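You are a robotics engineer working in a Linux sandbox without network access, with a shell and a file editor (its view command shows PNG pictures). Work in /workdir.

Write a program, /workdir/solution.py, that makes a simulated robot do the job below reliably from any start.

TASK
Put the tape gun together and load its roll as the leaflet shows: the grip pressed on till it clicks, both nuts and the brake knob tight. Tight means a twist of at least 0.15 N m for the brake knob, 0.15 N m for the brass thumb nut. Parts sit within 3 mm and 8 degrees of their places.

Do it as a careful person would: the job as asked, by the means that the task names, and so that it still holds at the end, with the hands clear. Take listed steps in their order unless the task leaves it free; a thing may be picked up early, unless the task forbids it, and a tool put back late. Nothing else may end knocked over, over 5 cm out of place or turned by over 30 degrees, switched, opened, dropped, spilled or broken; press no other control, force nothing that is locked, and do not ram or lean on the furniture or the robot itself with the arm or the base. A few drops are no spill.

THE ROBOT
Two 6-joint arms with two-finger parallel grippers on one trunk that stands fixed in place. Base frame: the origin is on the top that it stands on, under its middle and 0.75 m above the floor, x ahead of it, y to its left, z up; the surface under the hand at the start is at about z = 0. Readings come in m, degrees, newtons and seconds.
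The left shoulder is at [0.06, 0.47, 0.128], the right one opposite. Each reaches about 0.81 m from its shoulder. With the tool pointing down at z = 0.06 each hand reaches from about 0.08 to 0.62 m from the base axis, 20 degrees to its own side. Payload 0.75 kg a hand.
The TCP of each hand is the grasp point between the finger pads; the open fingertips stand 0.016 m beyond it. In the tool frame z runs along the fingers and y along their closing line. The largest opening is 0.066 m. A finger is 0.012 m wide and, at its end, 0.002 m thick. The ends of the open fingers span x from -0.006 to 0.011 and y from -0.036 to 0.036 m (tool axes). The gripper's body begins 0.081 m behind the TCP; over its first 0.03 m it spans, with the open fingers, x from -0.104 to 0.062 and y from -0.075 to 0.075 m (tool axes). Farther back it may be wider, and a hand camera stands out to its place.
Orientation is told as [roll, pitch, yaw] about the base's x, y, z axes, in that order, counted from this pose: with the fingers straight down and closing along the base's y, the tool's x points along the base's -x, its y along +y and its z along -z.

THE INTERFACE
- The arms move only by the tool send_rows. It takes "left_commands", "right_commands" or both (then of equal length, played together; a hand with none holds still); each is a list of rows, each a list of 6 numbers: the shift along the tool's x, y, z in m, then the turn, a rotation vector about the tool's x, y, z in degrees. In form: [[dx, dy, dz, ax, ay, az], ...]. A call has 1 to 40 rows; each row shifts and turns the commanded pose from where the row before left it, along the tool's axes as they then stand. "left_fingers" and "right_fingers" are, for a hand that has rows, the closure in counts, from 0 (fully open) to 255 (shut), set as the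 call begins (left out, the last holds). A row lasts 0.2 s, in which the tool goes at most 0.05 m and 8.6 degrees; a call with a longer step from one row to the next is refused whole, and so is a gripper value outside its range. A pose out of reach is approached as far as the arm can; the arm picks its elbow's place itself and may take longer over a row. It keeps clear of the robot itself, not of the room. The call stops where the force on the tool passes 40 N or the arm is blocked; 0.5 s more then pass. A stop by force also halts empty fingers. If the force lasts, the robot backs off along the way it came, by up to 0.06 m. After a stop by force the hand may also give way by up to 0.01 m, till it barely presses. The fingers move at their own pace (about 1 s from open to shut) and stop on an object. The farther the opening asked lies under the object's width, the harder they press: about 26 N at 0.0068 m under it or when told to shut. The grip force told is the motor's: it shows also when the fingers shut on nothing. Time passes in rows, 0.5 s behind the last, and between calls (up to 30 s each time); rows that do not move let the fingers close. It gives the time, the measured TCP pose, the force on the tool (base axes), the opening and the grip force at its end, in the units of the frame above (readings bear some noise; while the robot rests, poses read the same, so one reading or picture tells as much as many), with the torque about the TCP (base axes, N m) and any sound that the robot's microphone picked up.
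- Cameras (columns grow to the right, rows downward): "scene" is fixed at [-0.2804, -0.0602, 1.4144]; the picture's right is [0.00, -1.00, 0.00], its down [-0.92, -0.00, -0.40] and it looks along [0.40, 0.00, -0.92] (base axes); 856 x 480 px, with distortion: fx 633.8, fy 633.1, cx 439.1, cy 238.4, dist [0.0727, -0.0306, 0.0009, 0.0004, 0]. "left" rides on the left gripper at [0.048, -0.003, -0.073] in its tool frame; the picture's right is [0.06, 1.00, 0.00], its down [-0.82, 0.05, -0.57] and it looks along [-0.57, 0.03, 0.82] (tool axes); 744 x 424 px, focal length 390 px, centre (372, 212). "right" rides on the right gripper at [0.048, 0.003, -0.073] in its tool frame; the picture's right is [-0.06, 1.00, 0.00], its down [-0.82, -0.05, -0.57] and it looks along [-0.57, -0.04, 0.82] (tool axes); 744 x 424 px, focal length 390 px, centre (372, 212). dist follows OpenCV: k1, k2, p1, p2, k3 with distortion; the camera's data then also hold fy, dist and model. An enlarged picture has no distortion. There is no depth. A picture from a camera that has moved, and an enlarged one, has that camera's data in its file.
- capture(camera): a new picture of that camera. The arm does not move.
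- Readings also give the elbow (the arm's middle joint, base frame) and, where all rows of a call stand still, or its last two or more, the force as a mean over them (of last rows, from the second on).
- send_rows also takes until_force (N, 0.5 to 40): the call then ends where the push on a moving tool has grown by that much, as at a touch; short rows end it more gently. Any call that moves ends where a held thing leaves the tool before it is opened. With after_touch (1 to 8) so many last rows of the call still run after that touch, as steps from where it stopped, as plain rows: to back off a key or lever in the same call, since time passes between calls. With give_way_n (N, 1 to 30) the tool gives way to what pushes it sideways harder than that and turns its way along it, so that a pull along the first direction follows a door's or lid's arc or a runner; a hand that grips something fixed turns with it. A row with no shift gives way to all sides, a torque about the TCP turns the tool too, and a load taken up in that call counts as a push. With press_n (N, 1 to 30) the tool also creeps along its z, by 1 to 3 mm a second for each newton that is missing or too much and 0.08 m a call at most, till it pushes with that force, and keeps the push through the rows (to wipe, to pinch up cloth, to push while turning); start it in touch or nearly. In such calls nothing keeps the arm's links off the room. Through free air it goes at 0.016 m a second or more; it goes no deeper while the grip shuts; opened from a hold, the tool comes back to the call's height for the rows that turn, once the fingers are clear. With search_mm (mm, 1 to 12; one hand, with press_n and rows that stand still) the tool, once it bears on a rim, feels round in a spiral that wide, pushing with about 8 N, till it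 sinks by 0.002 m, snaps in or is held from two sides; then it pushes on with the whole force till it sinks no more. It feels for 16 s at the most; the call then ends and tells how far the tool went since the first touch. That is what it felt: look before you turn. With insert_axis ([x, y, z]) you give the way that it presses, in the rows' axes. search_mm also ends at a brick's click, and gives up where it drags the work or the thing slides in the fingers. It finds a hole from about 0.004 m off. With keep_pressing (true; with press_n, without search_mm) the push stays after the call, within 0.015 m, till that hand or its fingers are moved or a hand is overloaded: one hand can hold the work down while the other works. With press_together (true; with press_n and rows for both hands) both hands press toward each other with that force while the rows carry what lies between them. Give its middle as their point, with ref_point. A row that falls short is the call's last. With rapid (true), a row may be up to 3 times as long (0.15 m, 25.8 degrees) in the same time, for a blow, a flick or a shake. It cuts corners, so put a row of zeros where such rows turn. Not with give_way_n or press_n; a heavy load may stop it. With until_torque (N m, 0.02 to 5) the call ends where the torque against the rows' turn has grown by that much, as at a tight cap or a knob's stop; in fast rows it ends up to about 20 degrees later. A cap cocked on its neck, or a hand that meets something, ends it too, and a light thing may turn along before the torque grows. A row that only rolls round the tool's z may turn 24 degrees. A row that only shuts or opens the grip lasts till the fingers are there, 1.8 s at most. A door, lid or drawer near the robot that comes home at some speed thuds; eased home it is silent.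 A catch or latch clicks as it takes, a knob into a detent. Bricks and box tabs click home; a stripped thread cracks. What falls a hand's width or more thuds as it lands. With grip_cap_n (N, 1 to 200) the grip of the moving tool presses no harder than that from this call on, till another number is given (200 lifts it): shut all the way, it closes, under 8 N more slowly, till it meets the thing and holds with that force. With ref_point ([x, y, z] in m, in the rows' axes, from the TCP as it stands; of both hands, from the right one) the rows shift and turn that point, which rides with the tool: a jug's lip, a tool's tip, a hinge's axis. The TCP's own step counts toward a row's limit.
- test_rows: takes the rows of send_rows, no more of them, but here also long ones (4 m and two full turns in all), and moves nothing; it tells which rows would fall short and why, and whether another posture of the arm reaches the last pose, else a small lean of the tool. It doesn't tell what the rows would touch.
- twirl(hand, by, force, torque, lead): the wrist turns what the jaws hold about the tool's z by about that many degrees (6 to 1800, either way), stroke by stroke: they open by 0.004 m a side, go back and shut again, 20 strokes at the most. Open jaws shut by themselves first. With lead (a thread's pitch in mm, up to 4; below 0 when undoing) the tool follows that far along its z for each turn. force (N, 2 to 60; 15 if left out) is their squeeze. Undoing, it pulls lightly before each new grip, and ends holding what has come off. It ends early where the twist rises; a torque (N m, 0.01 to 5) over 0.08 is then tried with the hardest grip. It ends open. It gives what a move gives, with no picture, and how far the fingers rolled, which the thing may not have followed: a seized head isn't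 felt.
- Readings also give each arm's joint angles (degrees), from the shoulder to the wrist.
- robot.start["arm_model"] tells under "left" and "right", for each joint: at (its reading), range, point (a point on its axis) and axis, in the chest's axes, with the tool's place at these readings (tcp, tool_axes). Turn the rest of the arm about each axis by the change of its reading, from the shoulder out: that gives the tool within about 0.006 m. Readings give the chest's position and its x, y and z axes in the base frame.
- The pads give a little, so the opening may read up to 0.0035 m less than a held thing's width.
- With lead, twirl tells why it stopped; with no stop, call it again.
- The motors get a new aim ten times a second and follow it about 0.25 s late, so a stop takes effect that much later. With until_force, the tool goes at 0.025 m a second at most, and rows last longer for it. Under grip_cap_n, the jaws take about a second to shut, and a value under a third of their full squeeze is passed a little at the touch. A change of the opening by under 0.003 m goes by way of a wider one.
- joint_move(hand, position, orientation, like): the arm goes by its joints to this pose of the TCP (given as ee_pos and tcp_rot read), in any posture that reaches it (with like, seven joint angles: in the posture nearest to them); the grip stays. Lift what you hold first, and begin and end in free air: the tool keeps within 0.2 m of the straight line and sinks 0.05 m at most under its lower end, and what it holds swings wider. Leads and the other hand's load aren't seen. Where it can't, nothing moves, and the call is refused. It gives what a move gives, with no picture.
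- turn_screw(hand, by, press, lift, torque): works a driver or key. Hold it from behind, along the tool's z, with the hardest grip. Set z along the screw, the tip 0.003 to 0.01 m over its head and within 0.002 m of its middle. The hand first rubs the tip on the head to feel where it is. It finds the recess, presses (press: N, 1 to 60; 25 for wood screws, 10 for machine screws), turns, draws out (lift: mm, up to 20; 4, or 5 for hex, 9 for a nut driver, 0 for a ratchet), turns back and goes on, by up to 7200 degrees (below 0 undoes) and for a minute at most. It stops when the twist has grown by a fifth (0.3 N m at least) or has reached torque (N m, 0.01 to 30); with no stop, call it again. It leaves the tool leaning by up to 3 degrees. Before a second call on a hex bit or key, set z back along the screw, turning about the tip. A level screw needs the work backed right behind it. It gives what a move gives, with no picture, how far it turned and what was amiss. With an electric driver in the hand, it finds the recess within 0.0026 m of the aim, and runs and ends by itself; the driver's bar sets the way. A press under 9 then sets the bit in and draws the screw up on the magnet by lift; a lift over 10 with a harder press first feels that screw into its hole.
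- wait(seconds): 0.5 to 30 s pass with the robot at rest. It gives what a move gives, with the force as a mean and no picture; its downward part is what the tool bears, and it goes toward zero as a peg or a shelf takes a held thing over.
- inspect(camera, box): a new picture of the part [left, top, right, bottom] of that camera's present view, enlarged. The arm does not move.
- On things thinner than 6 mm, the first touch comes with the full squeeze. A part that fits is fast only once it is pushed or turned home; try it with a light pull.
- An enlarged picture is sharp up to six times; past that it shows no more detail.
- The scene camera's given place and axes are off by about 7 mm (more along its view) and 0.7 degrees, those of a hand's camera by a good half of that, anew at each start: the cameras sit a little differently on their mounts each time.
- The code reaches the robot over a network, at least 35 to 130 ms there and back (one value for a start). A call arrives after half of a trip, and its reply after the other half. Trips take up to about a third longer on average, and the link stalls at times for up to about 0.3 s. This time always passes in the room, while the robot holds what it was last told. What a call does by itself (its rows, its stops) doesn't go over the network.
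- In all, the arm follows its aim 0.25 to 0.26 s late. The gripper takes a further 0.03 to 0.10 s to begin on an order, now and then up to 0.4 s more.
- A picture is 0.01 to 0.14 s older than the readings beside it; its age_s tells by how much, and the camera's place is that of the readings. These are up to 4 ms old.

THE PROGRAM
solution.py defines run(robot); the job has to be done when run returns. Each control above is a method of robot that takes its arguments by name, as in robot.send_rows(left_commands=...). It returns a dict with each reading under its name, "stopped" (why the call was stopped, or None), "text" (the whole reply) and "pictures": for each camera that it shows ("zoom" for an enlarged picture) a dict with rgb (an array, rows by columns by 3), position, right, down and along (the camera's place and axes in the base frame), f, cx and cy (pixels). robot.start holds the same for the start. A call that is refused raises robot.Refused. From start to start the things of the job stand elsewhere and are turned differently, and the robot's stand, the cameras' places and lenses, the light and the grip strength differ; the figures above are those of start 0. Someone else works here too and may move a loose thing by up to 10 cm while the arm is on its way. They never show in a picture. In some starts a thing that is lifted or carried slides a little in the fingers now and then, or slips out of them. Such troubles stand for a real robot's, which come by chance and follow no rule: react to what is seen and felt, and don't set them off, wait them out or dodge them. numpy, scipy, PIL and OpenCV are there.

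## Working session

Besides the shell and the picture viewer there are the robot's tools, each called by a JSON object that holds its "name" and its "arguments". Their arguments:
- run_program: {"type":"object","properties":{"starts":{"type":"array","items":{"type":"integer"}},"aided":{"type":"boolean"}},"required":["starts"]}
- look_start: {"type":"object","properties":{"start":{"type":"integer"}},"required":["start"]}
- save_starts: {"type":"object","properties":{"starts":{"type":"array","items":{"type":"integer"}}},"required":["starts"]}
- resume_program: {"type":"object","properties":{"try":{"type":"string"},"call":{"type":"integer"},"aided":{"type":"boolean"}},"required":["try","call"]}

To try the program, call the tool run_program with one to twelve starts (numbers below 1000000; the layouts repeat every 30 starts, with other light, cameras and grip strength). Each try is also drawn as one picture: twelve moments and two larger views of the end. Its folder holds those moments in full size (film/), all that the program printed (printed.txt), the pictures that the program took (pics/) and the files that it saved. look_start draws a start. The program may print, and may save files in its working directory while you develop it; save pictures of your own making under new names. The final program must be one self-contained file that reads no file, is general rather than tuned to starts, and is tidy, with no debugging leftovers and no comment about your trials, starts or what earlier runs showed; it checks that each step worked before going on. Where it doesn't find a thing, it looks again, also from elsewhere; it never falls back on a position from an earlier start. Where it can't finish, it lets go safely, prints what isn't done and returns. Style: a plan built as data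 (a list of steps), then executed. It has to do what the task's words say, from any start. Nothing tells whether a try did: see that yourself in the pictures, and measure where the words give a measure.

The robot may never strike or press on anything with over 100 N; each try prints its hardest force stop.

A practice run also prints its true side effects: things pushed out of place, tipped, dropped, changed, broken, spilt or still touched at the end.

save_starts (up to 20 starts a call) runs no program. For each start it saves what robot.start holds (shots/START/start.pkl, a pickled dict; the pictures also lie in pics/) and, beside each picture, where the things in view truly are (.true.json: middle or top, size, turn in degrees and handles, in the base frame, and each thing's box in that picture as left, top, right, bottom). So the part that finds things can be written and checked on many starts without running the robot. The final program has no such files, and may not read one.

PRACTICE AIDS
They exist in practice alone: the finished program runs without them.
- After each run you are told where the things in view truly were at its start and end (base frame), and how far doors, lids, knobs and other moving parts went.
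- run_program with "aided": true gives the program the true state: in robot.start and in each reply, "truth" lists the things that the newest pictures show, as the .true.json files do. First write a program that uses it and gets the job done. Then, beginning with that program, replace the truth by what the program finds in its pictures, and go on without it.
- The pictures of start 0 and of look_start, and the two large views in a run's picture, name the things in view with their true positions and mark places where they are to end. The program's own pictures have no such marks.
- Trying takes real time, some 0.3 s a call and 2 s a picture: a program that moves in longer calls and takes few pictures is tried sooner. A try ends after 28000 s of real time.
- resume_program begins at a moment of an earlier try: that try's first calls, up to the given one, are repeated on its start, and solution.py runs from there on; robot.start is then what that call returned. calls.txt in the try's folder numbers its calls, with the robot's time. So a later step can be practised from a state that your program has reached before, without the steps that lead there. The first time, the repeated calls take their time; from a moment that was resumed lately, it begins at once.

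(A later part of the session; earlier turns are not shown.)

{"name": "run_program", "arguments": {"starts": [42,43,44,45,46,47,48,49,50,51,52,53], "aided": true}}

```text
start 42: the program ran to its end; ended at 32 s after 7 calls; force stops 0; side effects: none; picture: runs/023_start42/film.png
truly, at the start (base frame, m): tape gun frame middle [0.252, -0.004, 0.048], turned -78.0 degrees; green brake washer middle [0.328, 0.201, 0.018], turned -95.0 degrees; orange roll hub middle [0.205, 0.222, 0.035], turned -95.0 degrees; brown tape roll middle [0.327, 0.326, 0.032], turned -95.0 degrees; white retaining disc middle [0.211, 0.352, 0.013], turned -95.0 degrees; brake spring middle [0.2, -0.34, 0.014], turned -90.0 degrees; black press roller middle [0.373, -0.19, 0.034], turned -90.0 degrees; white guide roller middle [0.373, -0.245, 0.034], turned -90.0 degrees; yellow tape wiper middle [0.365, -0.334, 0.034], turned -90.0 degrees; blue side bar middle [0.299, -0.21, 0.019], turned -90.0 degrees; brake knob middle [0.198, -0.287, 0.016], turned -90.0 degrees; brass thumb nut middle [0.2, -0.18, 0.015], turned -90.0 degrees; brass thumb nut middle [0.2, -0.23, 0.015], turned -90.0 degrees; red grip shell middle [0.259, -0.317, 0.016], turned -90.0 degrees; roller board middle [0.285, -0.265, 0.011], turned -90.0 degrees; gashed adapter box lid middle [0.586, 0.049, 0.048], turned to -0.0 degrees (shut 0.0, open 170.0)
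truly, at the end (base frame, m): tape gun frame middle [0.252, -0.004, 0.048], turned -78.0 degrees; green brake washer middle [0.328, 0.201, 0.018], turned -95.0 degrees; orange roll hub middle [0.205, 0.222, 0.035], turned -95.0 degrees; brown tape roll middle [0.327, 0.326, 0.032], turned -95.0 degrees; white retaining disc middle [0.211, 0.352, 0.013], turned -95.0 degrees; brake spring middle [0.2, -0.34, 0.014], turned -90.0 degrees; black press roller middle [0.373, -0.19, 0.034], turned -90.0 degrees; white guide roller middle [0.373, -0.245, 0.034], turned -90.0 degrees; yellow tape wiper middle [0.365, -0.334, 0.034], turned -90.0 degrees; blue side bar middle [0.299, -0.21, 0.019], turned -90.0 degrees; brake knob middle [0.198, -0.287, 0.016], turned -90.0 degrees; brass thumb nut middle [0.2, -0.18, 0.015], turned -90.0 degrees; brass thumb nut middle [0.2, -0.23, 0.015], turned -90.0 degrees; red grip shell middle [0.259, -0.317, 0.016], turned -90.0 degrees; reel board middle [0.27, 0.281, 0.012], turned -95.0 degrees; packing tape roll middle [0.334, 0.498, 0.024], turned -94.0 degrees
truly, parts that move: gashed adapter box lid turns from 0 (shut) to 170 (open) degrees: -0 at the start, -0 to -0 on the way, -0 at the end
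Traceback (most recent call last):
  File "solution.py", line 1740, in run
    if not carry_out(job, step, (Trouble, robot.Refused)): print('GAVE UP at', k, step.title); break
           ~~~~~~~~~^^^^^^^^^^^^^^^^^^^^^^^^^^^^^^^^^^^^^
  File "solution.py", line 1618, in carry_out
    step.action(job, step.subject)
    ~~~~~~~~~~~^^^^^^^^^^^^^^^^^^^
  File "solution.py", line 1111, in calibrate
    seen += world.find(view, ["frame"], "frame", 0.06, 10 * DEG)
TypeError: unsupported operand type(s) for +=: 'int' and 'list'

start 43: the program ran to its end; ended at 28 s after 7 calls; force stops 0; side effects: none; picture: runs/023_start43/film.png
truly, at the start (base frame, m): tape gun frame middle [0.287, -0.013, 0.048], turned -90.0 degrees; green brake washer middle [0.349, 0.194, 0.018], turned -92.0 degrees; orange roll hub middle [0.224, 0.208, 0.035], turned -92.0 degrees; brown tape roll middle [0.34, 0.319, 0.032], turned -92.0 degrees; white retaining disc middle [0.222, 0.338, 0.013], turned -92.0 degrees; brake spring middle [0.189, -0.332, 0.014], turned -88.0 degrees; black press roller middle [0.355, -0.175, 0.034], turned -88.0 degrees; white guide roller middle [0.358, -0.23, 0.034], turned -88.0 degrees; yellow tape wiper middle [0.353, -0.32, 0.034], turned -88.0 degrees; blue side bar middle [0.282, -0.198, 0.019], turned -88.0 degrees; brake knob middle [0.184, -0.279, 0.016], turned -88.0 degrees; brass thumb nut middle [0.182, -0.172, 0.015], turned -88.0 degrees; brass thumb nut middle [0.184, -0.222, 0.015], turned -88.0 degrees; red grip shell middle [0.247, -0.307, 0.016], turned -88.0 degrees; roller board middle [0.27, -0.254, 0.011], turned -88.0 degrees; gashed adapter box lid middle [0.586, 0.049, 0.048], turned to -0.0 degrees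 (shut 0.0, open 170.0)
truly, at the end (base frame, m): tape gun frame middle [0.287, -0.013, 0.048], turned -90.0 degrees; green brake washer middle [0.349, 0.194, 0.018], turned -92.0 degrees; orange roll hub middle [0.224, 0.208, 0.035], turned -92.0 degrees; brown tape roll middle [0.34, 0.319, 0.032], turned -92.0 degrees; white retaining disc middle [0.222, 0.338, 0.013], turned -92.0 degrees; black press roller middle [0.355, -0.175, 0.034], turned -88.0 degrees; white guide roller middle [0.358, -0.23, 0.034], turned -88.0 degrees; yellow tape wiper middle [0.353, -0.32, 0.034], turned -88.0 degrees; blue side bar middle [0.282, -0.198, 0.019], turned -88.0 degrees; brake knob middle [0.184, -0.279, 0.016], turned -88.0 degrees; brass thumb nut middle [0.182, -0.172, 0.015], turned -88.0 degrees; brass thumb nut middle [0.184, -0.222, 0.015], turned -88.0 degrees; red grip shell middle [0.247, -0.307, 0.016], turned -88.0 degrees; reel board middle [0.286, 0.271, 0.012], turned -92.0 degrees; roller board middle [0.27, -0.254, 0.011], turned -88.0 degrees; packing tape roll middle [0.349, 0.484, 0.024], turned -86.0 degrees
truly, parts that move: gashed adapter box lid turns from 0 (shut) to 170 (open) degrees: -0 at the start, -0 to -0 on the way, -0 at the end
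Traceback (most recent call last):
  File "solution.py", line 1740, in run
    if not carry_out(job, step, (Trouble, robot.Refused)): print('GAVE UP at', k, step.title); break
           ~~~~~~~~~^^^^^^^^^^^^^^^^^^^^^^^^^^^^^^^^^^^^^
  File "solution.py", line 1618, in carry_out
    step.action(job, step.subject)
    ~~~~~~~~~~~^^^^^^^^^^^^^^^^^^^
  File "solution.py", line 1111, in calibrate
    seen += world.find(view, ["frame"], "frame", 0.06, 10 * DEG)
TypeError: unsupported operand type(s) for +=: 'int' and 'list'

start 44: the program ran to its end; ended at 30 s after 7 calls; force stops 0; side effects: none; picture: runs/023_start44/film.png
truly, at the start (base frame, m): tape gun frame middle [0.289, -0.012, 0.048], turned -86.0 degrees; green brake washer middle [0.336, 0.185, 0.018], turned -106.0 degrees; orange roll hub middle [0.219, 0.229, 0.035], turned -106.0 degrees; brown tape roll middle [0.358, 0.308, 0.032], turned -106.0 degrees; white retaining disc middle [0.249, 0.355, 0.013], turned -106.0 degrees; brake spring middle [0.193, -0.332, 0.014], turned -90.0 degrees; black press roller middle [0.365, -0.182, 0.034], turned -90.0 degrees; white guide roller middle [0.365, -0.237, 0.034], turned -90.0 degrees; yellow tape wiper middle [0.358, -0.326, 0.034], turned -90.0 degrees; blue side bar middle [0.291, -0.202, 0.019], turned -90.0 degrees; brake knob middle [0.19, -0.279, 0.016], turned -90.0 degrees; brass thumb nut middle [0.192, -0.172, 0.015], turned -90.0 degrees; brass thumb nut middle [0.192, -0.222, 0.015], turned -90.0 degrees; red grip shell middle [0.251, -0.309, 0.016], turned -90.0 degrees; roller board middle [0.277, -0.257, 0.011], turned -90.0 degrees; tape gun leaflet middle [0.553, -0.359, 0.133], turned -89.0 degrees
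truly, at the end (base frame, m): tape gun frame middle [0.289, -0.012, 0.048], turned -86.0 degrees; green brake washer middle [0.336, 0.185, 0.018], turned -106.0 degrees; orange roll hub middle [0.219, 0.229, 0.035], turned -106.0 degrees; brown tape roll middle [0.358, 0.308, 0.032], turned -106.0 degrees; white retaining disc middle [0.249, 0.355, 0.013], turned -106.0 degrees; brake spring middle [0.193, -0.332, 0.014], turned -90.0 degrees; black press roller middle [0.365, -0.182, 0.034], turned -90.0 degrees; white guide roller middle [0.365, -0.237, 0.034], turned -90.0 degrees; yellow tape wiper middle [0.358, -0.326, 0.034], turned -90.0 degrees; blue side bar middle [0.291, -0.202, 0.019], turned -90.0 degrees; brake knob middle [0.19, -0.279, 0.016], turned -90.0 degrees; brass thumb nut middle [0.192, -0.172, 0.015], turned -90.0 degrees; brass thumb nut middle [0.192, -0.222, 0.015], turned -90.0 degrees; red grip shell middle [0.251, -0.309, 0.016], turned -90.0 degrees; reel board middle [0.295, 0.275, 0.012], turned -106.0 degrees; roller board middle [0.277, -0.257, 0.011], turned -90.0 degrees
Traceback (most recent call last):
  File "solution.py", line 1740, in run
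    if not carry_out(job, step, (Trouble, robot.Refused)): print('GAVE UP at', k, step.title); break
           ~~~~~~~~~^^^^^^^^^^^^^^^^^^^^^^^^^^^^^^^^^^^^^
  File "solution.py", line 1618, in carry_out
    step.action(job, step.subject)
    ~~~~~~~~~~~^^^^^^^^^^^^^^^^^^^
  File "solution.py", line 1111, in calibrate
    seen += world.find(view, ["frame"], "frame", 0.06, 10 * DEG)
TypeError: unsupported operand type(s) for +=: 'int' and 'list'

start 45: the program ran to its end; ended at 29 s after 7 calls; force stops 0; side effects: none; picture: runs/023_start45/film.png
truly, at the start (base frame, m): tape gun frame middle [0.29, -0.023, 0.048], turned -90.0 degrees; green brake washer middle [0.363, 0.205, 0.018], turned -100.0 degrees; orange roll hub middle [0.242, 0.237, 0.035], turned -100.0 degrees; brown tape roll middle [0.372, 0.331, 0.032], turned -100.0 degrees; white retaining disc middle [0.259, 0.366, 0.013], turned -100.0 degrees; brake spring middle [0.181, -0.337, 0.014], turned -93.0 degrees; black press roller middle [0.362, -0.197, 0.034], turned -93.0 degrees; white guide roller middle [0.359, -0.251, 0.034], turned -93.0 degrees; yellow tape wiper middle [0.346, -0.34, 0.034], turned -93.0 degrees; blue side bar middle [0.287, -0.213, 0.019], turned -93.0 degrees; brake knob middle [0.182, -0.284, 0.016], turned -93.0 degrees; brass thumb nut middle [0.189, -0.177, 0.015], turned -93.0 degrees; brass thumb nut middle [0.187, -0.227, 0.015], turned -93.0 degrees; red grip shell middle [0.241, -0.317, 0.016], turned -93.0 degrees; roller board middle [0.27, -0.267, 0.011], turned -93.0 degrees; reel board middle [0.312, 0.291, 0.012], turned -100.0 degrees
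truly, at the end (base frame, m): tape gun frame middle [0.29, -0.023, 0.048], turned -90.0 degrees; green brake washer middle [0.363, 0.205, 0.018], turned -100.0 degrees; orange roll hub middle [0.242, 0.237, 0.035], turned -100.0 degrees; brown tape roll middle [0.372, 0.331, 0.032], turned -100.0 degrees; white retaining disc middle [0.259, 0.366, 0.013], turned -100.0 degrees; black press roller middle [0.362, -0.197, 0.034], turned -93.0 degrees; white guide roller middle [0.359, -0.251, 0.034], turned -93.0 degrees; yellow tape wiper middle [0.346, -0.34, 0.034], turned -93.0 degrees; blue side bar middle [0.287, -0.213, 0.019], turned -93.0 degrees; brake knob middle [0.182, -0.284, 0.016], turned -93.0 degrees; brass thumb nut middle [0.189, -0.177, 0.015], turned -93.0 degrees; brass thumb nut middle [0.187, -0.227, 0.015], turned -93.0 degrees; red grip shell middle [0.241, -0.317, 0.016], turned -93.0 degrees; reel board middle [0.312, 0.291, 0.012], turned -100.0 degrees; roller board middle [0.27, -0.267, 0.011], turned -93.0 degrees; packing tape roll middle [0.343, 0.515, 0.024], turned -84.0 degrees
Traceback (most recent call last):
  File "solution.py", line 1740, in run
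    if not carry_out(job, step, (Trouble, robot.Refused)): print('GAVE UP at', k, step.title); break
           ~~~~~~~~~^^^^^^^^^^^^^^^^^^^^^^^^^^^^^^^^^^^^^
  File "solution.py", line 1618, in carry_out
    step.action(job, step.subject)
    ~~~~~~~~~~~^^^^^^^^^^^^^^^^^^^
  File "solution.py", line 1111, in calibrate
    seen += world.find(view, ["frame"], "frame", 0.06, 10 * DEG)
TypeError: unsupported operand type(s) for +=: 'int' and 'list'

start 46: the program ran to its end; ended at 31 s after 7 calls; force stops 0; side effects: none; picture: runs/023_start46/film.png
truly, at the start (base frame, m): tape gun frame middle [0.241, 0.003, 0.048], turned -87.0 degrees; green brake washer middle [0.345, 0.191, 0.018], turned -99.0 degrees; orange roll hub middle [0.223, 0.221, 0.035], turned -99.0 degrees; brown tape roll middle [0.352, 0.317, 0.032], turned -99.0 degrees; white retaining disc middle [0.237, 0.35, 0.013], turned -99.0 degrees; brake spring middle [0.182, -0.338, 0.014], turned -91.0 degrees; black press roller middle [0.357, -0.19, 0.034], turned -91.0 degrees; white guide roller middle [0.356, -0.245, 0.034], turned -91.0 degrees; yellow tape wiper middle [0.347, -0.334, 0.034], turned -91.0 degrees; blue side bar middle [0.282, -0.209, 0.019], turned -91.0 degrees; brake knob middle [0.18, -0.284, 0.016], turned -91.0 degrees; brass thumb nut middle [0.184, -0.178, 0.015], turned -91.0 degrees; red grip shell middle [0.241, -0.315, 0.016], turned -91.0 degrees; reel board middle [0.292, 0.275, 0.012], turned -99.0 degrees; roller board middle [0.268, -0.263, 0.011], turned -91.0 degrees; flat adapter box lid middle [0.587, 0.166, 0.048], turned to -0.0 degrees (shut 0.0, open 170.0)
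truly, at the end (base frame, m): tape gun frame middle [0.241, 0.003, 0.048], turned -87.0 degrees; green brake washer middle [0.345, 0.191, 0.018], turned -99.0 degrees; orange roll hub middle [0.223, 0.221, 0.035], turned -99.0 degrees; brown tape roll middle [0.352, 0.317, 0.032], turned -99.0 degrees; white retaining disc middle [0.237, 0.35, 0.013], turned -99.0 degrees; brake spring middle [0.182, -0.338, 0.014], turned -91.0 degrees; white guide roller middle [0.356, -0.245, 0.034], turned -91.0 degrees; yellow tape wiper middle [0.347, -0.334, 0.034], turned -91.0 degrees; blue side bar middle [0.282, -0.209, 0.019], turned -91.0 degrees; brake knob middle [0.18, -0.284, 0.016], turned -91.0 degrees; brass thumb nut middle [0.184, -0.178, 0.015], turned -91.0 degrees; red grip shell middle [0.241, -0.315, 0.016], turned -91.0 degrees; reel board middle [0.292, 0.275, 0.012], turned -99.0 degrees; packing tape roll middle [0.352, 0.498, 0.024], turned -96.0 degrees; roller board middle [0.268, -0.263, 0.011], turned -91.0 degrees; free end of the full spare tape roll middle [0.074, 0.689, 0.234], turned to 0.0 degrees (shut -10.0, open 178.0)
truly, parts that move: flat adapter box lid turns from 0 (shut) to 170 (open) degrees: -0 at the start, -0 to -0 on the way, -0 at the end; free end of the full spare tape roll turns from -10 (shut) to 178 (open) degrees: 0 at the start, 0 to 0 on the way, 0 at the end
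Traceback (most recent call last):
  File "solution.py", line 1740, in run
    if not carry_out(job, step, (Trouble, robot.Refused)): print('GAVE UP at', k, step.title); break
           ~~~~~~~~~^^^^^^^^^^^^^^^^^^^^^^^^^^^^^^^^^^^^^
  File "solution.py", line 1618, in carry_out
    step.action(job, step.subject)
    ~~~~~~~~~~~^^^^^^^^^^^^^^^^^^^
  File "solution.py", line 1111, in calibrate
    seen += world.find(view, ["frame"], "frame", 0.06, 10 * DEG)
TypeError: unsupported operand type(s) for +=: 'int' and 'list'

start 47: the program ran to its end; ended at 30 s after 7 calls; force stops 0; side effects: none; picture: runs/023_start47/film.png
truly, at the start (base frame, m): tape gun frame middle [0.248, 0.004, 0.048], turned -86.0 degrees; green brake washer middle [0.329, 0.203, 0.018], turned -94.0 degrees; orange roll hub middle [0.205, 0.222, 0.035], turned -94.0 degrees; brown tape roll middle [0.325, 0.329, 0.032], turned -94.0 degrees; white retaining disc middle [0.209, 0.352, 0.013], turned -94.0 degrees; brake spring middle [0.194, -0.333, 0.014], turned -92.0 degrees; black press roller middle [0.372, -0.19, 0.034], turned -92.0 degrees; white guide roller middle [0.37, -0.245, 0.034], turned -92.0 degrees; yellow tape wiper middle [0.359, -0.334, 0.034], turned -92.0 degrees; blue side bar middle [0.297, -0.207, 0.019], turned -92.0 degrees; brake knob middle [0.194, -0.28, 0.016], turned -92.0 degrees; brass thumb nut middle [0.2, -0.174, 0.015], turned -92.0 degrees; brass thumb nut middle [0.198, -0.224, 0.015], turned -92.0 degrees; red grip shell middle [0.254, -0.313, 0.016], turned -92.0 degrees; roller board middle [0.281, -0.262, 0.011], turned -92.0 degrees; gashed adapter box lid middle [0.586, 0.049, 0.048], turned to -0.0 degrees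 (shut 0.0, open 170.0)
truly, at the end (base frame, m): tape gun frame middle [0.248, 0.004, 0.048], turned -86.0 degrees; green brake washer middle [0.329, 0.203, 0.018], turned -94.0 degrees; orange roll hub middle [0.205, 0.222, 0.035], turned -94.0 degrees; brown tape roll middle [0.325, 0.329, 0.032], turned -94.0 degrees; white retaining disc middle [0.209, 0.352, 0.013], turned -94.0 degrees; brake spring middle [0.194, -0.333, 0.014], turned -92.0 degrees; black press roller middle [0.372, -0.19, 0.034], turned -92.0 degrees; white guide roller middle [0.37, -0.245, 0.034], turned -92.0 degrees; yellow tape wiper middle [0.359, -0.334, 0.034], turned -92.0 degrees; blue side bar middle [0.297, -0.207, 0.019], turned -92.0 degrees; brake knob middle [0.194, -0.28, 0.016], turned -92.0 degrees; brass thumb nut middle [0.2, -0.174, 0.015], turned -92.0 degrees; brass thumb nut middle [0.198, -0.224, 0.015], turned -92.0 degrees; red grip shell middle [0.254, -0.313, 0.016], turned -92.0 degrees; reel board middle [0.27, 0.282, 0.012], turned -94.0 degrees; packing tape roll middle [0.376, 0.511, 0.024], turned -81.0 degrees
truly, parts that move: gashed adapter box lid turns from 0 (shut) to 170 (open) degrees: -0 at the start, -0 to -0 on the way, -0 at the end
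Traceback (most recent call last):
  File "solution.py", line 1740, in run
    if not carry_out(job, step, (Trouble, robot.Refused)): print('GAVE UP at', k, step.title); break
           ~~~~~~~~~^^^^^^^^^^^^^^^^^^^^^^^^^^^^^^^^^^^^^
  File "solution.py", line 1618, in carry_out
    step.action(job, step.subject)
    ~~~~~~~~~~~^^^^^^^^^^^^^^^^^^^
  File "solution.py", line 1111, in calibrate
    seen += world.find(view, ["frame"], "frame", 0.06, 10 * DEG)
TypeError: unsupported operand type(s) for +=: 'int' and 'list'

start 48: the program ran to its end; ended at 30 s after 7 calls; force stops 0; side effects: none; picture: runs/023_start48/film.png
truly, at the start (base frame, m): tape gun frame middle [0.284, -0.008, 0.048], turned -83.0 degrees; green brake washer middle [0.289, 0.196, 0.018], turned -98.0 degrees; orange roll hub middle [0.167, 0.224, 0.035], turned -98.0 degrees; brown tape roll middle [0.294, 0.322, 0.032], turned -98.0 degrees; white retaining disc middle [0.18, 0.353, 0.013], turned -98.0 degrees; black press roller middle [0.354, -0.187, 0.034], turned -87.0 degrees; white guide roller middle [0.357, -0.242, 0.034], turned -87.0 degrees; yellow tape wiper middle [0.353, -0.331, 0.034], turned -87.0 degrees; blue side bar middle [0.281, -0.21, 0.019], turned -87.0 degrees; brake knob middle [0.184, -0.292, 0.016], turned -87.0 degrees; brass thumb nut middle [0.181, -0.185, 0.015], turned -87.0 degrees; brass thumb nut middle [0.183, -0.235, 0.015], turned -87.0 degrees; red grip shell middle [0.246, -0.319, 0.016], turned -87.0 degrees; roller board middle [0.27, -0.266, 0.011], turned -87.0 degrees; gashed adapter box lid middle [0.586, 0.049, 0.048], turned to -0.0 degrees (shut 0.0, open 170.0); flat adapter box lid middle [0.587, 0.166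, 0.048], turned to -0.0 degrees (shut 0.0, open 170.0)
truly, at the end (base frame, m): tape gun frame middle [0.284, -0.008, 0.048], turned -83.0 degrees; green brake washer middle [0.289, 0.196, 0.018], turned -98.0 degrees; orange roll hub middle [0.167, 0.224, 0.035], turned -98.0 degrees; brown tape roll middle [0.294, 0.322, 0.032], turned -98.0 degrees; white retaining disc middle [0.18, 0.353, 0.013], turned -98.0 degrees; black press roller middle [0.354, -0.187, 0.034], turned -87.0 degrees; white guide roller middle [0.357, -0.242, 0.034], turned -87.0 degrees; yellow tape wiper middle [0.353, -0.331, 0.034], turned -87.0 degrees; blue side bar middle [0.281, -0.21, 0.019], turned -87.0 degrees; red grip shell middle [0.246, -0.319, 0.016], turned -87.0 degrees; reel board middle [0.236, 0.28, 0.012], turned -98.0 degrees; packing tape roll middle [0.334, 0.516, 0.024], turned -95.0 degrees; roller board middle [0.27, -0.266, 0.011], turned -87.0 degrees; free end of the full spare tape roll middle [0.074, 0.69, 0.234], turned to 0.0 degrees (shut -10.0, open 178.0); small flat box lid middle [0.513, 0.431, 0.034], turned to -0.0 degrees (shut 0.0, open 170.0); small flat box middle [0.517, 0.431, 0.017], turned -90.0 degrees
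truly, parts that move: gashed adapter box lid turns from 0 (shut) to 170 (open) degrees: -0 at the start, -0 to -0 on the way, -0 at the end; flat adapter box lid turns from 0 (shut) to 170 (open) degrees: -0 at the start, -0 to -0 on the way, -0 at the end; free end of the full spare tape roll turns from -10 (shut) to 178 (open) degrees: 0 at the start, 0 to 0 on the way, 0 at the end; small flat box lid turns from 0 (shut) to 170 (open) degrees: -0 at the start, -0 to -0 on the way, -0 at the end
Traceback (most recent call last):
  File "solution.py", line 1740, in run
    if not carry_out(job, step, (Trouble, robot.Refused)): print('GAVE UP at', k, step.title); break
           ~~~~~~~~~^^^^^^^^^^^^^^^^^^^^^^^^^^^^^^^^^^^^^
  File "solution.py", line 1618, in carry_out
    step.action(job, step.subject)
    ~~~~~~~~~~~^^^^^^^^^^^^^^^^^^^
  File "solution.py", line 1111, in calibrate
    seen += world.find(view, ["frame"], "frame", 0.06, 10 * DEG)
TypeError: unsupported operand type(s) for +=: 'int' and 'list'

start 49: the program ran to its end; ended at 30 s after 7 calls; force stops 0; side effects: none; picture: runs/023_start49/film.png
truly, at the start (base frame, m): tape gun frame middle [0.259, -0.008, 0.048], turned -95.0 degrees; green brake washer middle [0.345, 0.203, 0.018], turned -88.0 degrees; orange roll hub middle [0.22, 0.208, 0.035], turned -88.0 degrees; brown tape roll middle [0.328, 0.327, 0.032], turned -88.0 degrees; white retaining disc middle [0.21, 0.338, 0.013], turned -88.0 degrees; brake spring middle [0.185, -0.328, 0.014], turned -93.0 degrees; black press roller middle [0.366, -0.189, 0.034], turned -93.0 degrees; white guide roller middle [0.363, -0.244, 0.034], turned -93.0 degrees; yellow tape wiper middle [0.35, -0.332,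 0.034], turned -93.0 degrees; blue side bar middle [0.291, -0.204, 0.019], turned -93.0 degrees; brake knob middle [0.186, -0.275, 0.016], turned -93.0 degrees; brass thumb nut middle [0.194, -0.168, 0.015], turned -93.0 degrees; brass thumb nut middle [0.191, -0.218, 0.015], turned -93.0 degrees; red grip shell middle [0.245, -0.309, 0.016], turned -93.0 degrees; roller board middle [0.274, -0.258, 0.011], turned -93.0 degrees; tape gun leaflet middle [0.562, -0.261, 0.133], turned -93.0 degrees
truly, at the end (base frame, m): tape gun frame middle [0.259, -0.008, 0.048], turned -95.0 degrees; green brake washer middle [0.345, 0.203, 0.018], turned -88.0 degrees; orange roll hub middle [0.22, 0.208, 0.035], turned -88.0 degrees; brown tape roll middle [0.328, 0.327, 0.032], turned -88.0 degrees; white retaining disc middle [0.21, 0.338, 0.013], turned -88.0 degrees; black press roller middle [0.366, -0.189, 0.034], turned -93.0 degrees; white guide roller middle [0.363, -0.244, 0.034], turned -93.0 degrees; yellow tape wiper middle [0.35, -0.332, 0.034], turned -93.0 degrees; blue side bar middle [0.291, -0.204, 0.019], turned -93.0 degrees; brass thumb nut middle [0.194, -0.168, 0.015], turned -93.0 degrees; red grip shell middle [0.245, -0.309, 0.016], turned -93.0 degrees; reel board middle [0.278, 0.275, 0.012], turned -88.0 degrees; packing tape roll middle [0.333, 0.502, 0.024], turned -77.0 degrees; roller board middle [0.274, -0.258, 0.011], turned -93.0 degrees; free end of the full spare tape roll middle [0.074, 0.689, 0.234], turned to 0.0 degrees (shut -10.0, open 178.0); small flat box lid middle [0.513, 0.43, 0.034], turned to -0.0 degrees (shut 0.0, open 170.0)
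truly, parts that move: free end of the full spare tape roll turns from -10 (shut) to 178 (open) degrees: 0 at the start, 0 to 0 on the way, 0 at the end; small flat box lid turns from 0 (shut) to 170 (open) degrees: -0 at the start, -0 to -0 on the way, -0 at the end
Traceback (most recent call last):
  File "solution.py", line 1740, in run
    if not carry_out(job, step, (Trouble, robot.Refused)): print('GAVE UP at', k, step.title); break
           ~~~~~~~~~^^^^^^^^^^^^^^^^^^^^^^^^^^^^^^^^^^^^^
  File "solution.py", line 1618, in carry_out
    step.action(job, step.subject)
    ~~~~~~~~~~~^^^^^^^^^^^^^^^^^^^
  File "solution.py", line 1111, in calibrate
    seen += world.find(view, ["frame"], "frame", 0.06, 10 * DEG)
TypeError: unsupported operand type(s) for +=: 'int' and 'list'

start 50: the program ran to its end; ended at 32 s after 7 calls; force stops 0; side effects: none; picture: runs/023_start50/film.png
truly, at the start (base frame, m): tape gun frame middle [0.265, -0.004, 0.048], turned -96.0 degrees; green brake washer middle [0.361, 0.195, 0.018], turned -101.0 degrees; orange roll hub middle [0.24, 0.228, 0.035], turned -101.0 degrees; brown tape roll middle [0.371, 0.321, 0.032], turned -101.0 degrees; white retaining disc middle [0.258, 0.357, 0.013], turned -101.0 degrees; brake spring middle [0.191, -0.339, 0.014], turned -86.0 degrees; black press roller middle [0.352, -0.177, 0.034], turned -86.0 degrees; white guide roller middle [0.356, -0.232, 0.034], turned -86.0 degrees; yellow tape wiper middle [0.355, -0.321, 0.034], turned -86.0 degrees; blue side bar middle [0.28, -0.202, 0.019], turned -86.0 degrees; brake knob middle [0.185, -0.286, 0.016], turned -86.0 degrees; brass thumb nut middle [0.179, -0.179, 0.015], turned -86.0 degrees; brass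 thumb nut middle [0.183, -0.229, 0.015], turned -86.0 degrees; red grip shell middle [0.248, -0.312, 0.016], turned -86.0 degrees; roller board middle [0.27, -0.258, 0.011], turned -86.0 degrees; tape gun leaflet middle [0.547, -0.298, 0.133], turned -82.0 degrees
truly, at the end (base frame, m): tape gun frame middle [0.265, -0.004, 0.048], turned -96.0 degrees; green brake washer middle [0.361, 0.195, 0.018], turned -101.0 degrees; orange roll hub middle [0.24, 0.228, 0.035], turned -101.0 degrees; brown tape roll middle [0.371, 0.321, 0.032], turned -101.0 degrees; white retaining disc middle [0.258, 0.357, 0.013], turned -101.0 degrees; black press roller middle [0.352, -0.177, 0.034], turned -86.0 degrees; white guide roller middle [0.356, -0.232, 0.034], turned -86.0 degrees; yellow tape wiper middle [0.355, -0.321, 0.034], turned -86.0 degrees; blue side bar middle [0.28, -0.202, 0.019], turned -86.0 degrees; brake knob middle [0.185, -0.286, 0.016], turned -86.0 degrees; brass thumb nut middle [0.179, -0.179, 0.015], turned -86.0 degrees; brass thumb nut middle [0.183, -0.229, 0.015], turned -86.0 degrees; red grip shell middle [0.248, -0.312, 0.016], turned -86.0 degrees; reel board middle [0.311, 0.281, 0.012], turned -101.0 degrees; roller board middle [0.27, -0.258, 0.011], turned -86.0 degrees; packing tape roll middle [0.373, 0.497, 0.024], turned -91.0 degrees
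Traceback (most recent call last):
  File "solution.py", line 1740, in run
    if not carry_out(job, step, (Trouble, robot.Refused)): print('GAVE UP at', k, step.title); break
           ~~~~~~~~~^^^^^^^^^^^^^^^^^^^^^^^^^^^^^^^^^^^^^
  File "solution.py", line 1618, in carry_out
    step.action(job, step.subject)
    ~~~~~~~~~~~^^^^^^^^^^^^^^^^^^^
  File "solution.py", line 1111, in calibrate
    seen += world.find(view, ["frame"], "frame", 0.06, 10 * DEG)
TypeError: unsupported operand type(s) for +=: 'int' and 'list'

start 51: the program ran to its end; ended at 33 s after 7 calls; force stops 0; side effects: none; picture: runs/023_start51/film.png
truly, at the start (base frame, m): tape gun frame middle [0.292, 0.003, 0.048], turned -90.0 degrees; green brake washer middle [0.372, 0.185, 0.018], turned -95.0 degrees; orange roll hub middle [0.249, 0.207, 0.035], turned -95.0 degrees; brown tape roll middle [0.371, 0.311, 0.032], turned -95.0 degrees; white retaining disc middle [0.255, 0.337, 0.013], turned -95.0 degrees; brake spring middle [0.197, -0.338, 0.014], turned -88.0 degrees; black press roller middle [0.363, -0.181, 0.034], turned -88.0 degrees; white guide roller middle [0.366, -0.236, 0.034], turned -88.0 degrees; yellow tape wiper middle [0.361, -0.325, 0.034], turned -88.0 degrees; blue side bar middle [0.29, -0.204, 0.019], turned -88.0 degrees; brake knob middle [0.193, -0.285, 0.016], turned -88.0 degrees; brass thumb nut middle [0.19, -0.178, 0.015], turned -88.0 degrees; brass thumb nut middle [0.192, -0.228, 0.015], turned -88.0 degrees; red grip shell middle [0.255, -0.312, 0.016], turned -88.0 degrees; roller board middle [0.278, -0.259, 0.011], turned -88.0 degrees; tape gun leaflet middle [0.538, -0.259, 0.133], turned -88.0 degrees
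truly, at the end (base frame, m): tape gun frame middle [0.292, 0.003, 0.048], turned -90.0 degrees; green brake washer middle [0.372, 0.185, 0.018], turned -95.0 degrees; orange roll hub middle [0.249, 0.207, 0.035], turned -95.0 degrees; brown tape roll middle [0.371, 0.311, 0.032], turned -95.0 degrees; white retaining disc middle [0.255, 0.337, 0.013], turned -95.0 degrees; brake spring middle [0.197, -0.338, 0.014], turned -88.0 degrees; black press roller middle [0.363, -0.181, 0.034], turned -88.0 degrees; white guide roller middle [0.366, -0.236, 0.034], turned -88.0 degrees; yellow tape wiper middle [0.361, -0.325, 0.034], turned -88.0 degrees; blue side bar middle [0.29, -0.204, 0.019], turned -88.0 degrees; brake knob middle [0.193, -0.285, 0.016], turned -88.0 degrees; brass thumb nut middle [0.19, -0.178, 0.015], turned -88.0 degrees; brass thumb nut middle [0.192, -0.228, 0.015], turned -88.0 degrees; red grip shell middle [0.255, -0.312, 0.016], turned -88.0 degrees; reel board middle [0.315, 0.266, 0.012], turned -95.0 degrees; packing tape roll middle [0.324, 0.495, 0.024], turned -83.0 degrees
Traceback (most recent call last):
  File "solution.py", line 1740, in run
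    if not carry_out(job, step, (Trouble, robot.Refused)): print('GAVE UP at', k, step.title); break
           ~~~~~~~~~^^^^^^^^^^^^^^^^^^^^^^^^^^^^^^^^^^^^^
  File "solution.py", line 1618, in carry_out
    step.action(job, step.subject)
    ~~~~~~~~~~~^^^^^^^^^^^^^^^^^^^
  File "solution.py", line 1111, in calibrate
    seen += world.find(view, ["frame"], "frame", 0.06, 10 * DEG)
TypeError: unsupported operand type(s) for +=: 'int' and 'list'

start 52: the program ran to its end; ended at 29 s after 7 calls; force stops 0; side effects: none; picture: runs/023_start52/film.png
truly, at the start (base frame, m): tape gun frame middle [0.286, 0.01, 0.048], turned -84.0 degrees; green brake washer middle [0.357, 0.208, 0.018], turned -85.0 degrees; orange roll hub middle [0.232, 0.207, 0.035], turned -85.0 degrees; brown tape roll middle [0.334, 0.331, 0.032], turned -85.0 degrees; white retaining disc middle [0.215, 0.336, 0.013], turned -85.0 degrees; brake spring middle [0.197, -0.33, 0.014], turned -87.0 degrees; black press roller middle [0.362, -0.171, 0.034], turned -87.0 degrees; white guide roller middle [0.365, -0.226, 0.034], turned -87.0 degrees; yellow tape wiper middle [0.362, -0.316, 0.034], turned -87.0 degrees; blue side bar middle [0.289, -0.195, 0.019], turned -87.0 degrees; brass thumb nut middle [0.189, -0.17, 0.015], turned -87.0 degrees; red grip shell middle [0.255, -0.304, 0.016], turned -87.0 degrees; roller board middle [0.278, -0.251, 0.011], turned -87.0 degrees; tape gun leaflet middle [0.578, -0.321, 0.133], turned -91.0 degrees; reel board middle [0.286, 0.277, 0.012], turned -85.0 degrees; gashed adapter box lid middle [0.586, 0.049, 0.048], turned to -0.0 degrees (shut 0.0, open 170.0)
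truly, at the end (base frame, m): tape gun frame middle [0.286, 0.01, 0.048], turned -84.0 degrees; green brake washer middle [0.357, 0.208, 0.018], turned -85.0 degrees; orange roll hub middle [0.232, 0.207, 0.035], turned -85.0 degrees; brown tape roll middle [0.334, 0.331, 0.032], turned -85.0 degrees; white retaining disc middle [0.215, 0.336, 0.013], turned -85.0 degrees; brake spring middle [0.197, -0.33, 0.014], turned -87.0 degrees; black press roller middle [0.362, -0.171, 0.034], turned -87.0 degrees; white guide roller middle [0.365, -0.226, 0.034], turned -87.0 degrees; yellow tape wiper middle [0.362, -0.316, 0.034], turned -87.0 degrees; blue side bar middle [0.289, -0.195, 0.019], turned -87.0 degrees; brake knob middle [0.193, -0.277, 0.016], turned -87.0 degrees; red grip shell middle [0.255, -0.304, 0.016], turned -87.0 degrees; reel board middle [0.286, 0.277, 0.012], turned -85.0 degrees; packing tape roll middle [0.303, 0.497, 0.024], turned -81.0 degrees; roller board middle [0.278, -0.251, 0.011], turned -87.0 degrees; free end of the full spare tape roll middle [0.074, 0.689, 0.234], turned to 0.0 degrees (shut -10.0, open 178.0)
truly, parts that move: gashed adapter box lid turns from 0 (shut) to 170 (open) degrees: -0 at the start, -0 to -0 on the way, -0 at the end; free end of the full spare tape roll turns from -10 (shut) to 178 (open) degrees: 0 at the start, 0 to 0 on the way, 0 at the end
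Traceback (most recent call last):
  File "solution.py", line 1740, in run
    if not carry_out(job, step, (Trouble, robot.Refused)): print('GAVE UP at', k, step.title); break
           ~~~~~~~~~^^^^^^^^^^^^^^^^^^^^^^^^^^^^^^^^^^^^^
  File "solution.py", line 1618, in carry_out
    step.action(job, step.subject)
    ~~~~~~~~~~~^^^^^^^^^^^^^^^^^^^
  File "solution.py", line 1111, in calibrate
    seen += world.find(view, ["frame"], "frame", 0.06, 10 * DEG)
TypeError: unsupported operand type(s) for +=: 'int' and 'list'

start 53: the program ran to its end; ended at 31 s after 7 calls; force stops 0; side effects: none; picture: runs/023_start53/film.png
truly, at the start (base frame, m): tape gun frame middle [0.282, -0.003, 0.048], turned -90.0 degrees; green brake washer middle [0.344, 0.184, 0.018], turned -96.0 degrees; orange roll hub middle [0.221, 0.207, 0.035], turned -96.0 degrees; brown tape roll middle [0.344, 0.31, 0.032], turned -96.0 degrees; white retaining disc middle [0.228, 0.337, 0.013], turned -96.0 degrees; brake spring middle [0.197, -0.339, 0.014], turned -88.0 degrees; black press roller middle [0.366, -0.184, 0.034], turned -88.0 degrees; white guide roller middle [0.368, -0.239, 0.034], turned -88.0 degrees; yellow tape wiper middle [0.362, -0.328, 0.034], turned -88.0 degrees; blue side bar middle [0.293, -0.206, 0.019], turned -88.0 degrees; brake knob middle [0.194, -0.286, 0.016], turned -88.0 degrees; brass thumb nut middle [0.193, -0.179, 0.015], turned -88.0 degrees; brass thumb nut middle [0.194, -0.229, 0.015], turned -88.0 degrees; red grip shell middle [0.256, -0.314, 0.016], turned -88.0 degrees; roller board middle [0.28, -0.261, 0.011], turned -88.0 degrees; tape gun leaflet middle [0.568, -0.264, 0.133], turned -87.0 degrees
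truly, at the end (base frame, m): tape gun frame middle [0.282, -0.003, 0.048], turned -90.0 degrees; green brake washer middle [0.344, 0.184, 0.018], turned -96.0 degrees; orange roll hub middle [0.221, 0.207, 0.035], turned -96.0 degrees; brown tape roll middle [0.344, 0.31, 0.032], turned -96.0 degrees; white retaining disc middle [0.228, 0.337, 0.013], turned -96.0 degrees; brake spring middle [0.197, -0.339, 0.014], turned -88.0 degrees; black press roller middle [0.366, -0.184, 0.034], turned -88.0 degrees; yellow tape wiper middle [0.362, -0.328, 0.034], turned -88.0 degrees; blue side bar middle [0.293, -0.206, 0.019], turned -88.0 degrees; brake knob middle [0.194, -0.286, 0.016], turned -88.0 degrees; brass thumb nut middle [0.193, -0.179, 0.015], turned -88.0 degrees; brass thumb nut middle [0.194, -0.229, 0.015], turned -88.0 degrees; red grip shell middle [0.256, -0.314, 0.016], turned -88.0 degrees; reel board middle [0.287, 0.265, 0.012], turned -96.0 degrees; roller board middle [0.28, -0.261, 0.011], turned -88.0 degrees; packing tape roll middle [0.371, 0.509, 0.024], turned -78.0 degrees
Traceback (most recent call last):
  File "solution.py", line 1740, in run
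    if not carry_out(job, step, (Trouble, robot.Refused)): print('GAVE UP at', k, step.title); break
           ~~~~~~~~~^^^^^^^^^^^^^^^^^^^^^^^^^^^^^^^^^^^^^
  File "solution.py", line 1618, in carry_out
    step.action(job, step.subject)
    ~~~~~~~~~~~^^^^^^^^^^^^^^^^^^^
  File "solution.py", line 1111, in calibrate
    seen += world.find(view, ["frame"], "frame", 0.06, 10 * DEG)
TypeError: unsupported operand type(s) for +=: 'int' and 'list'
```

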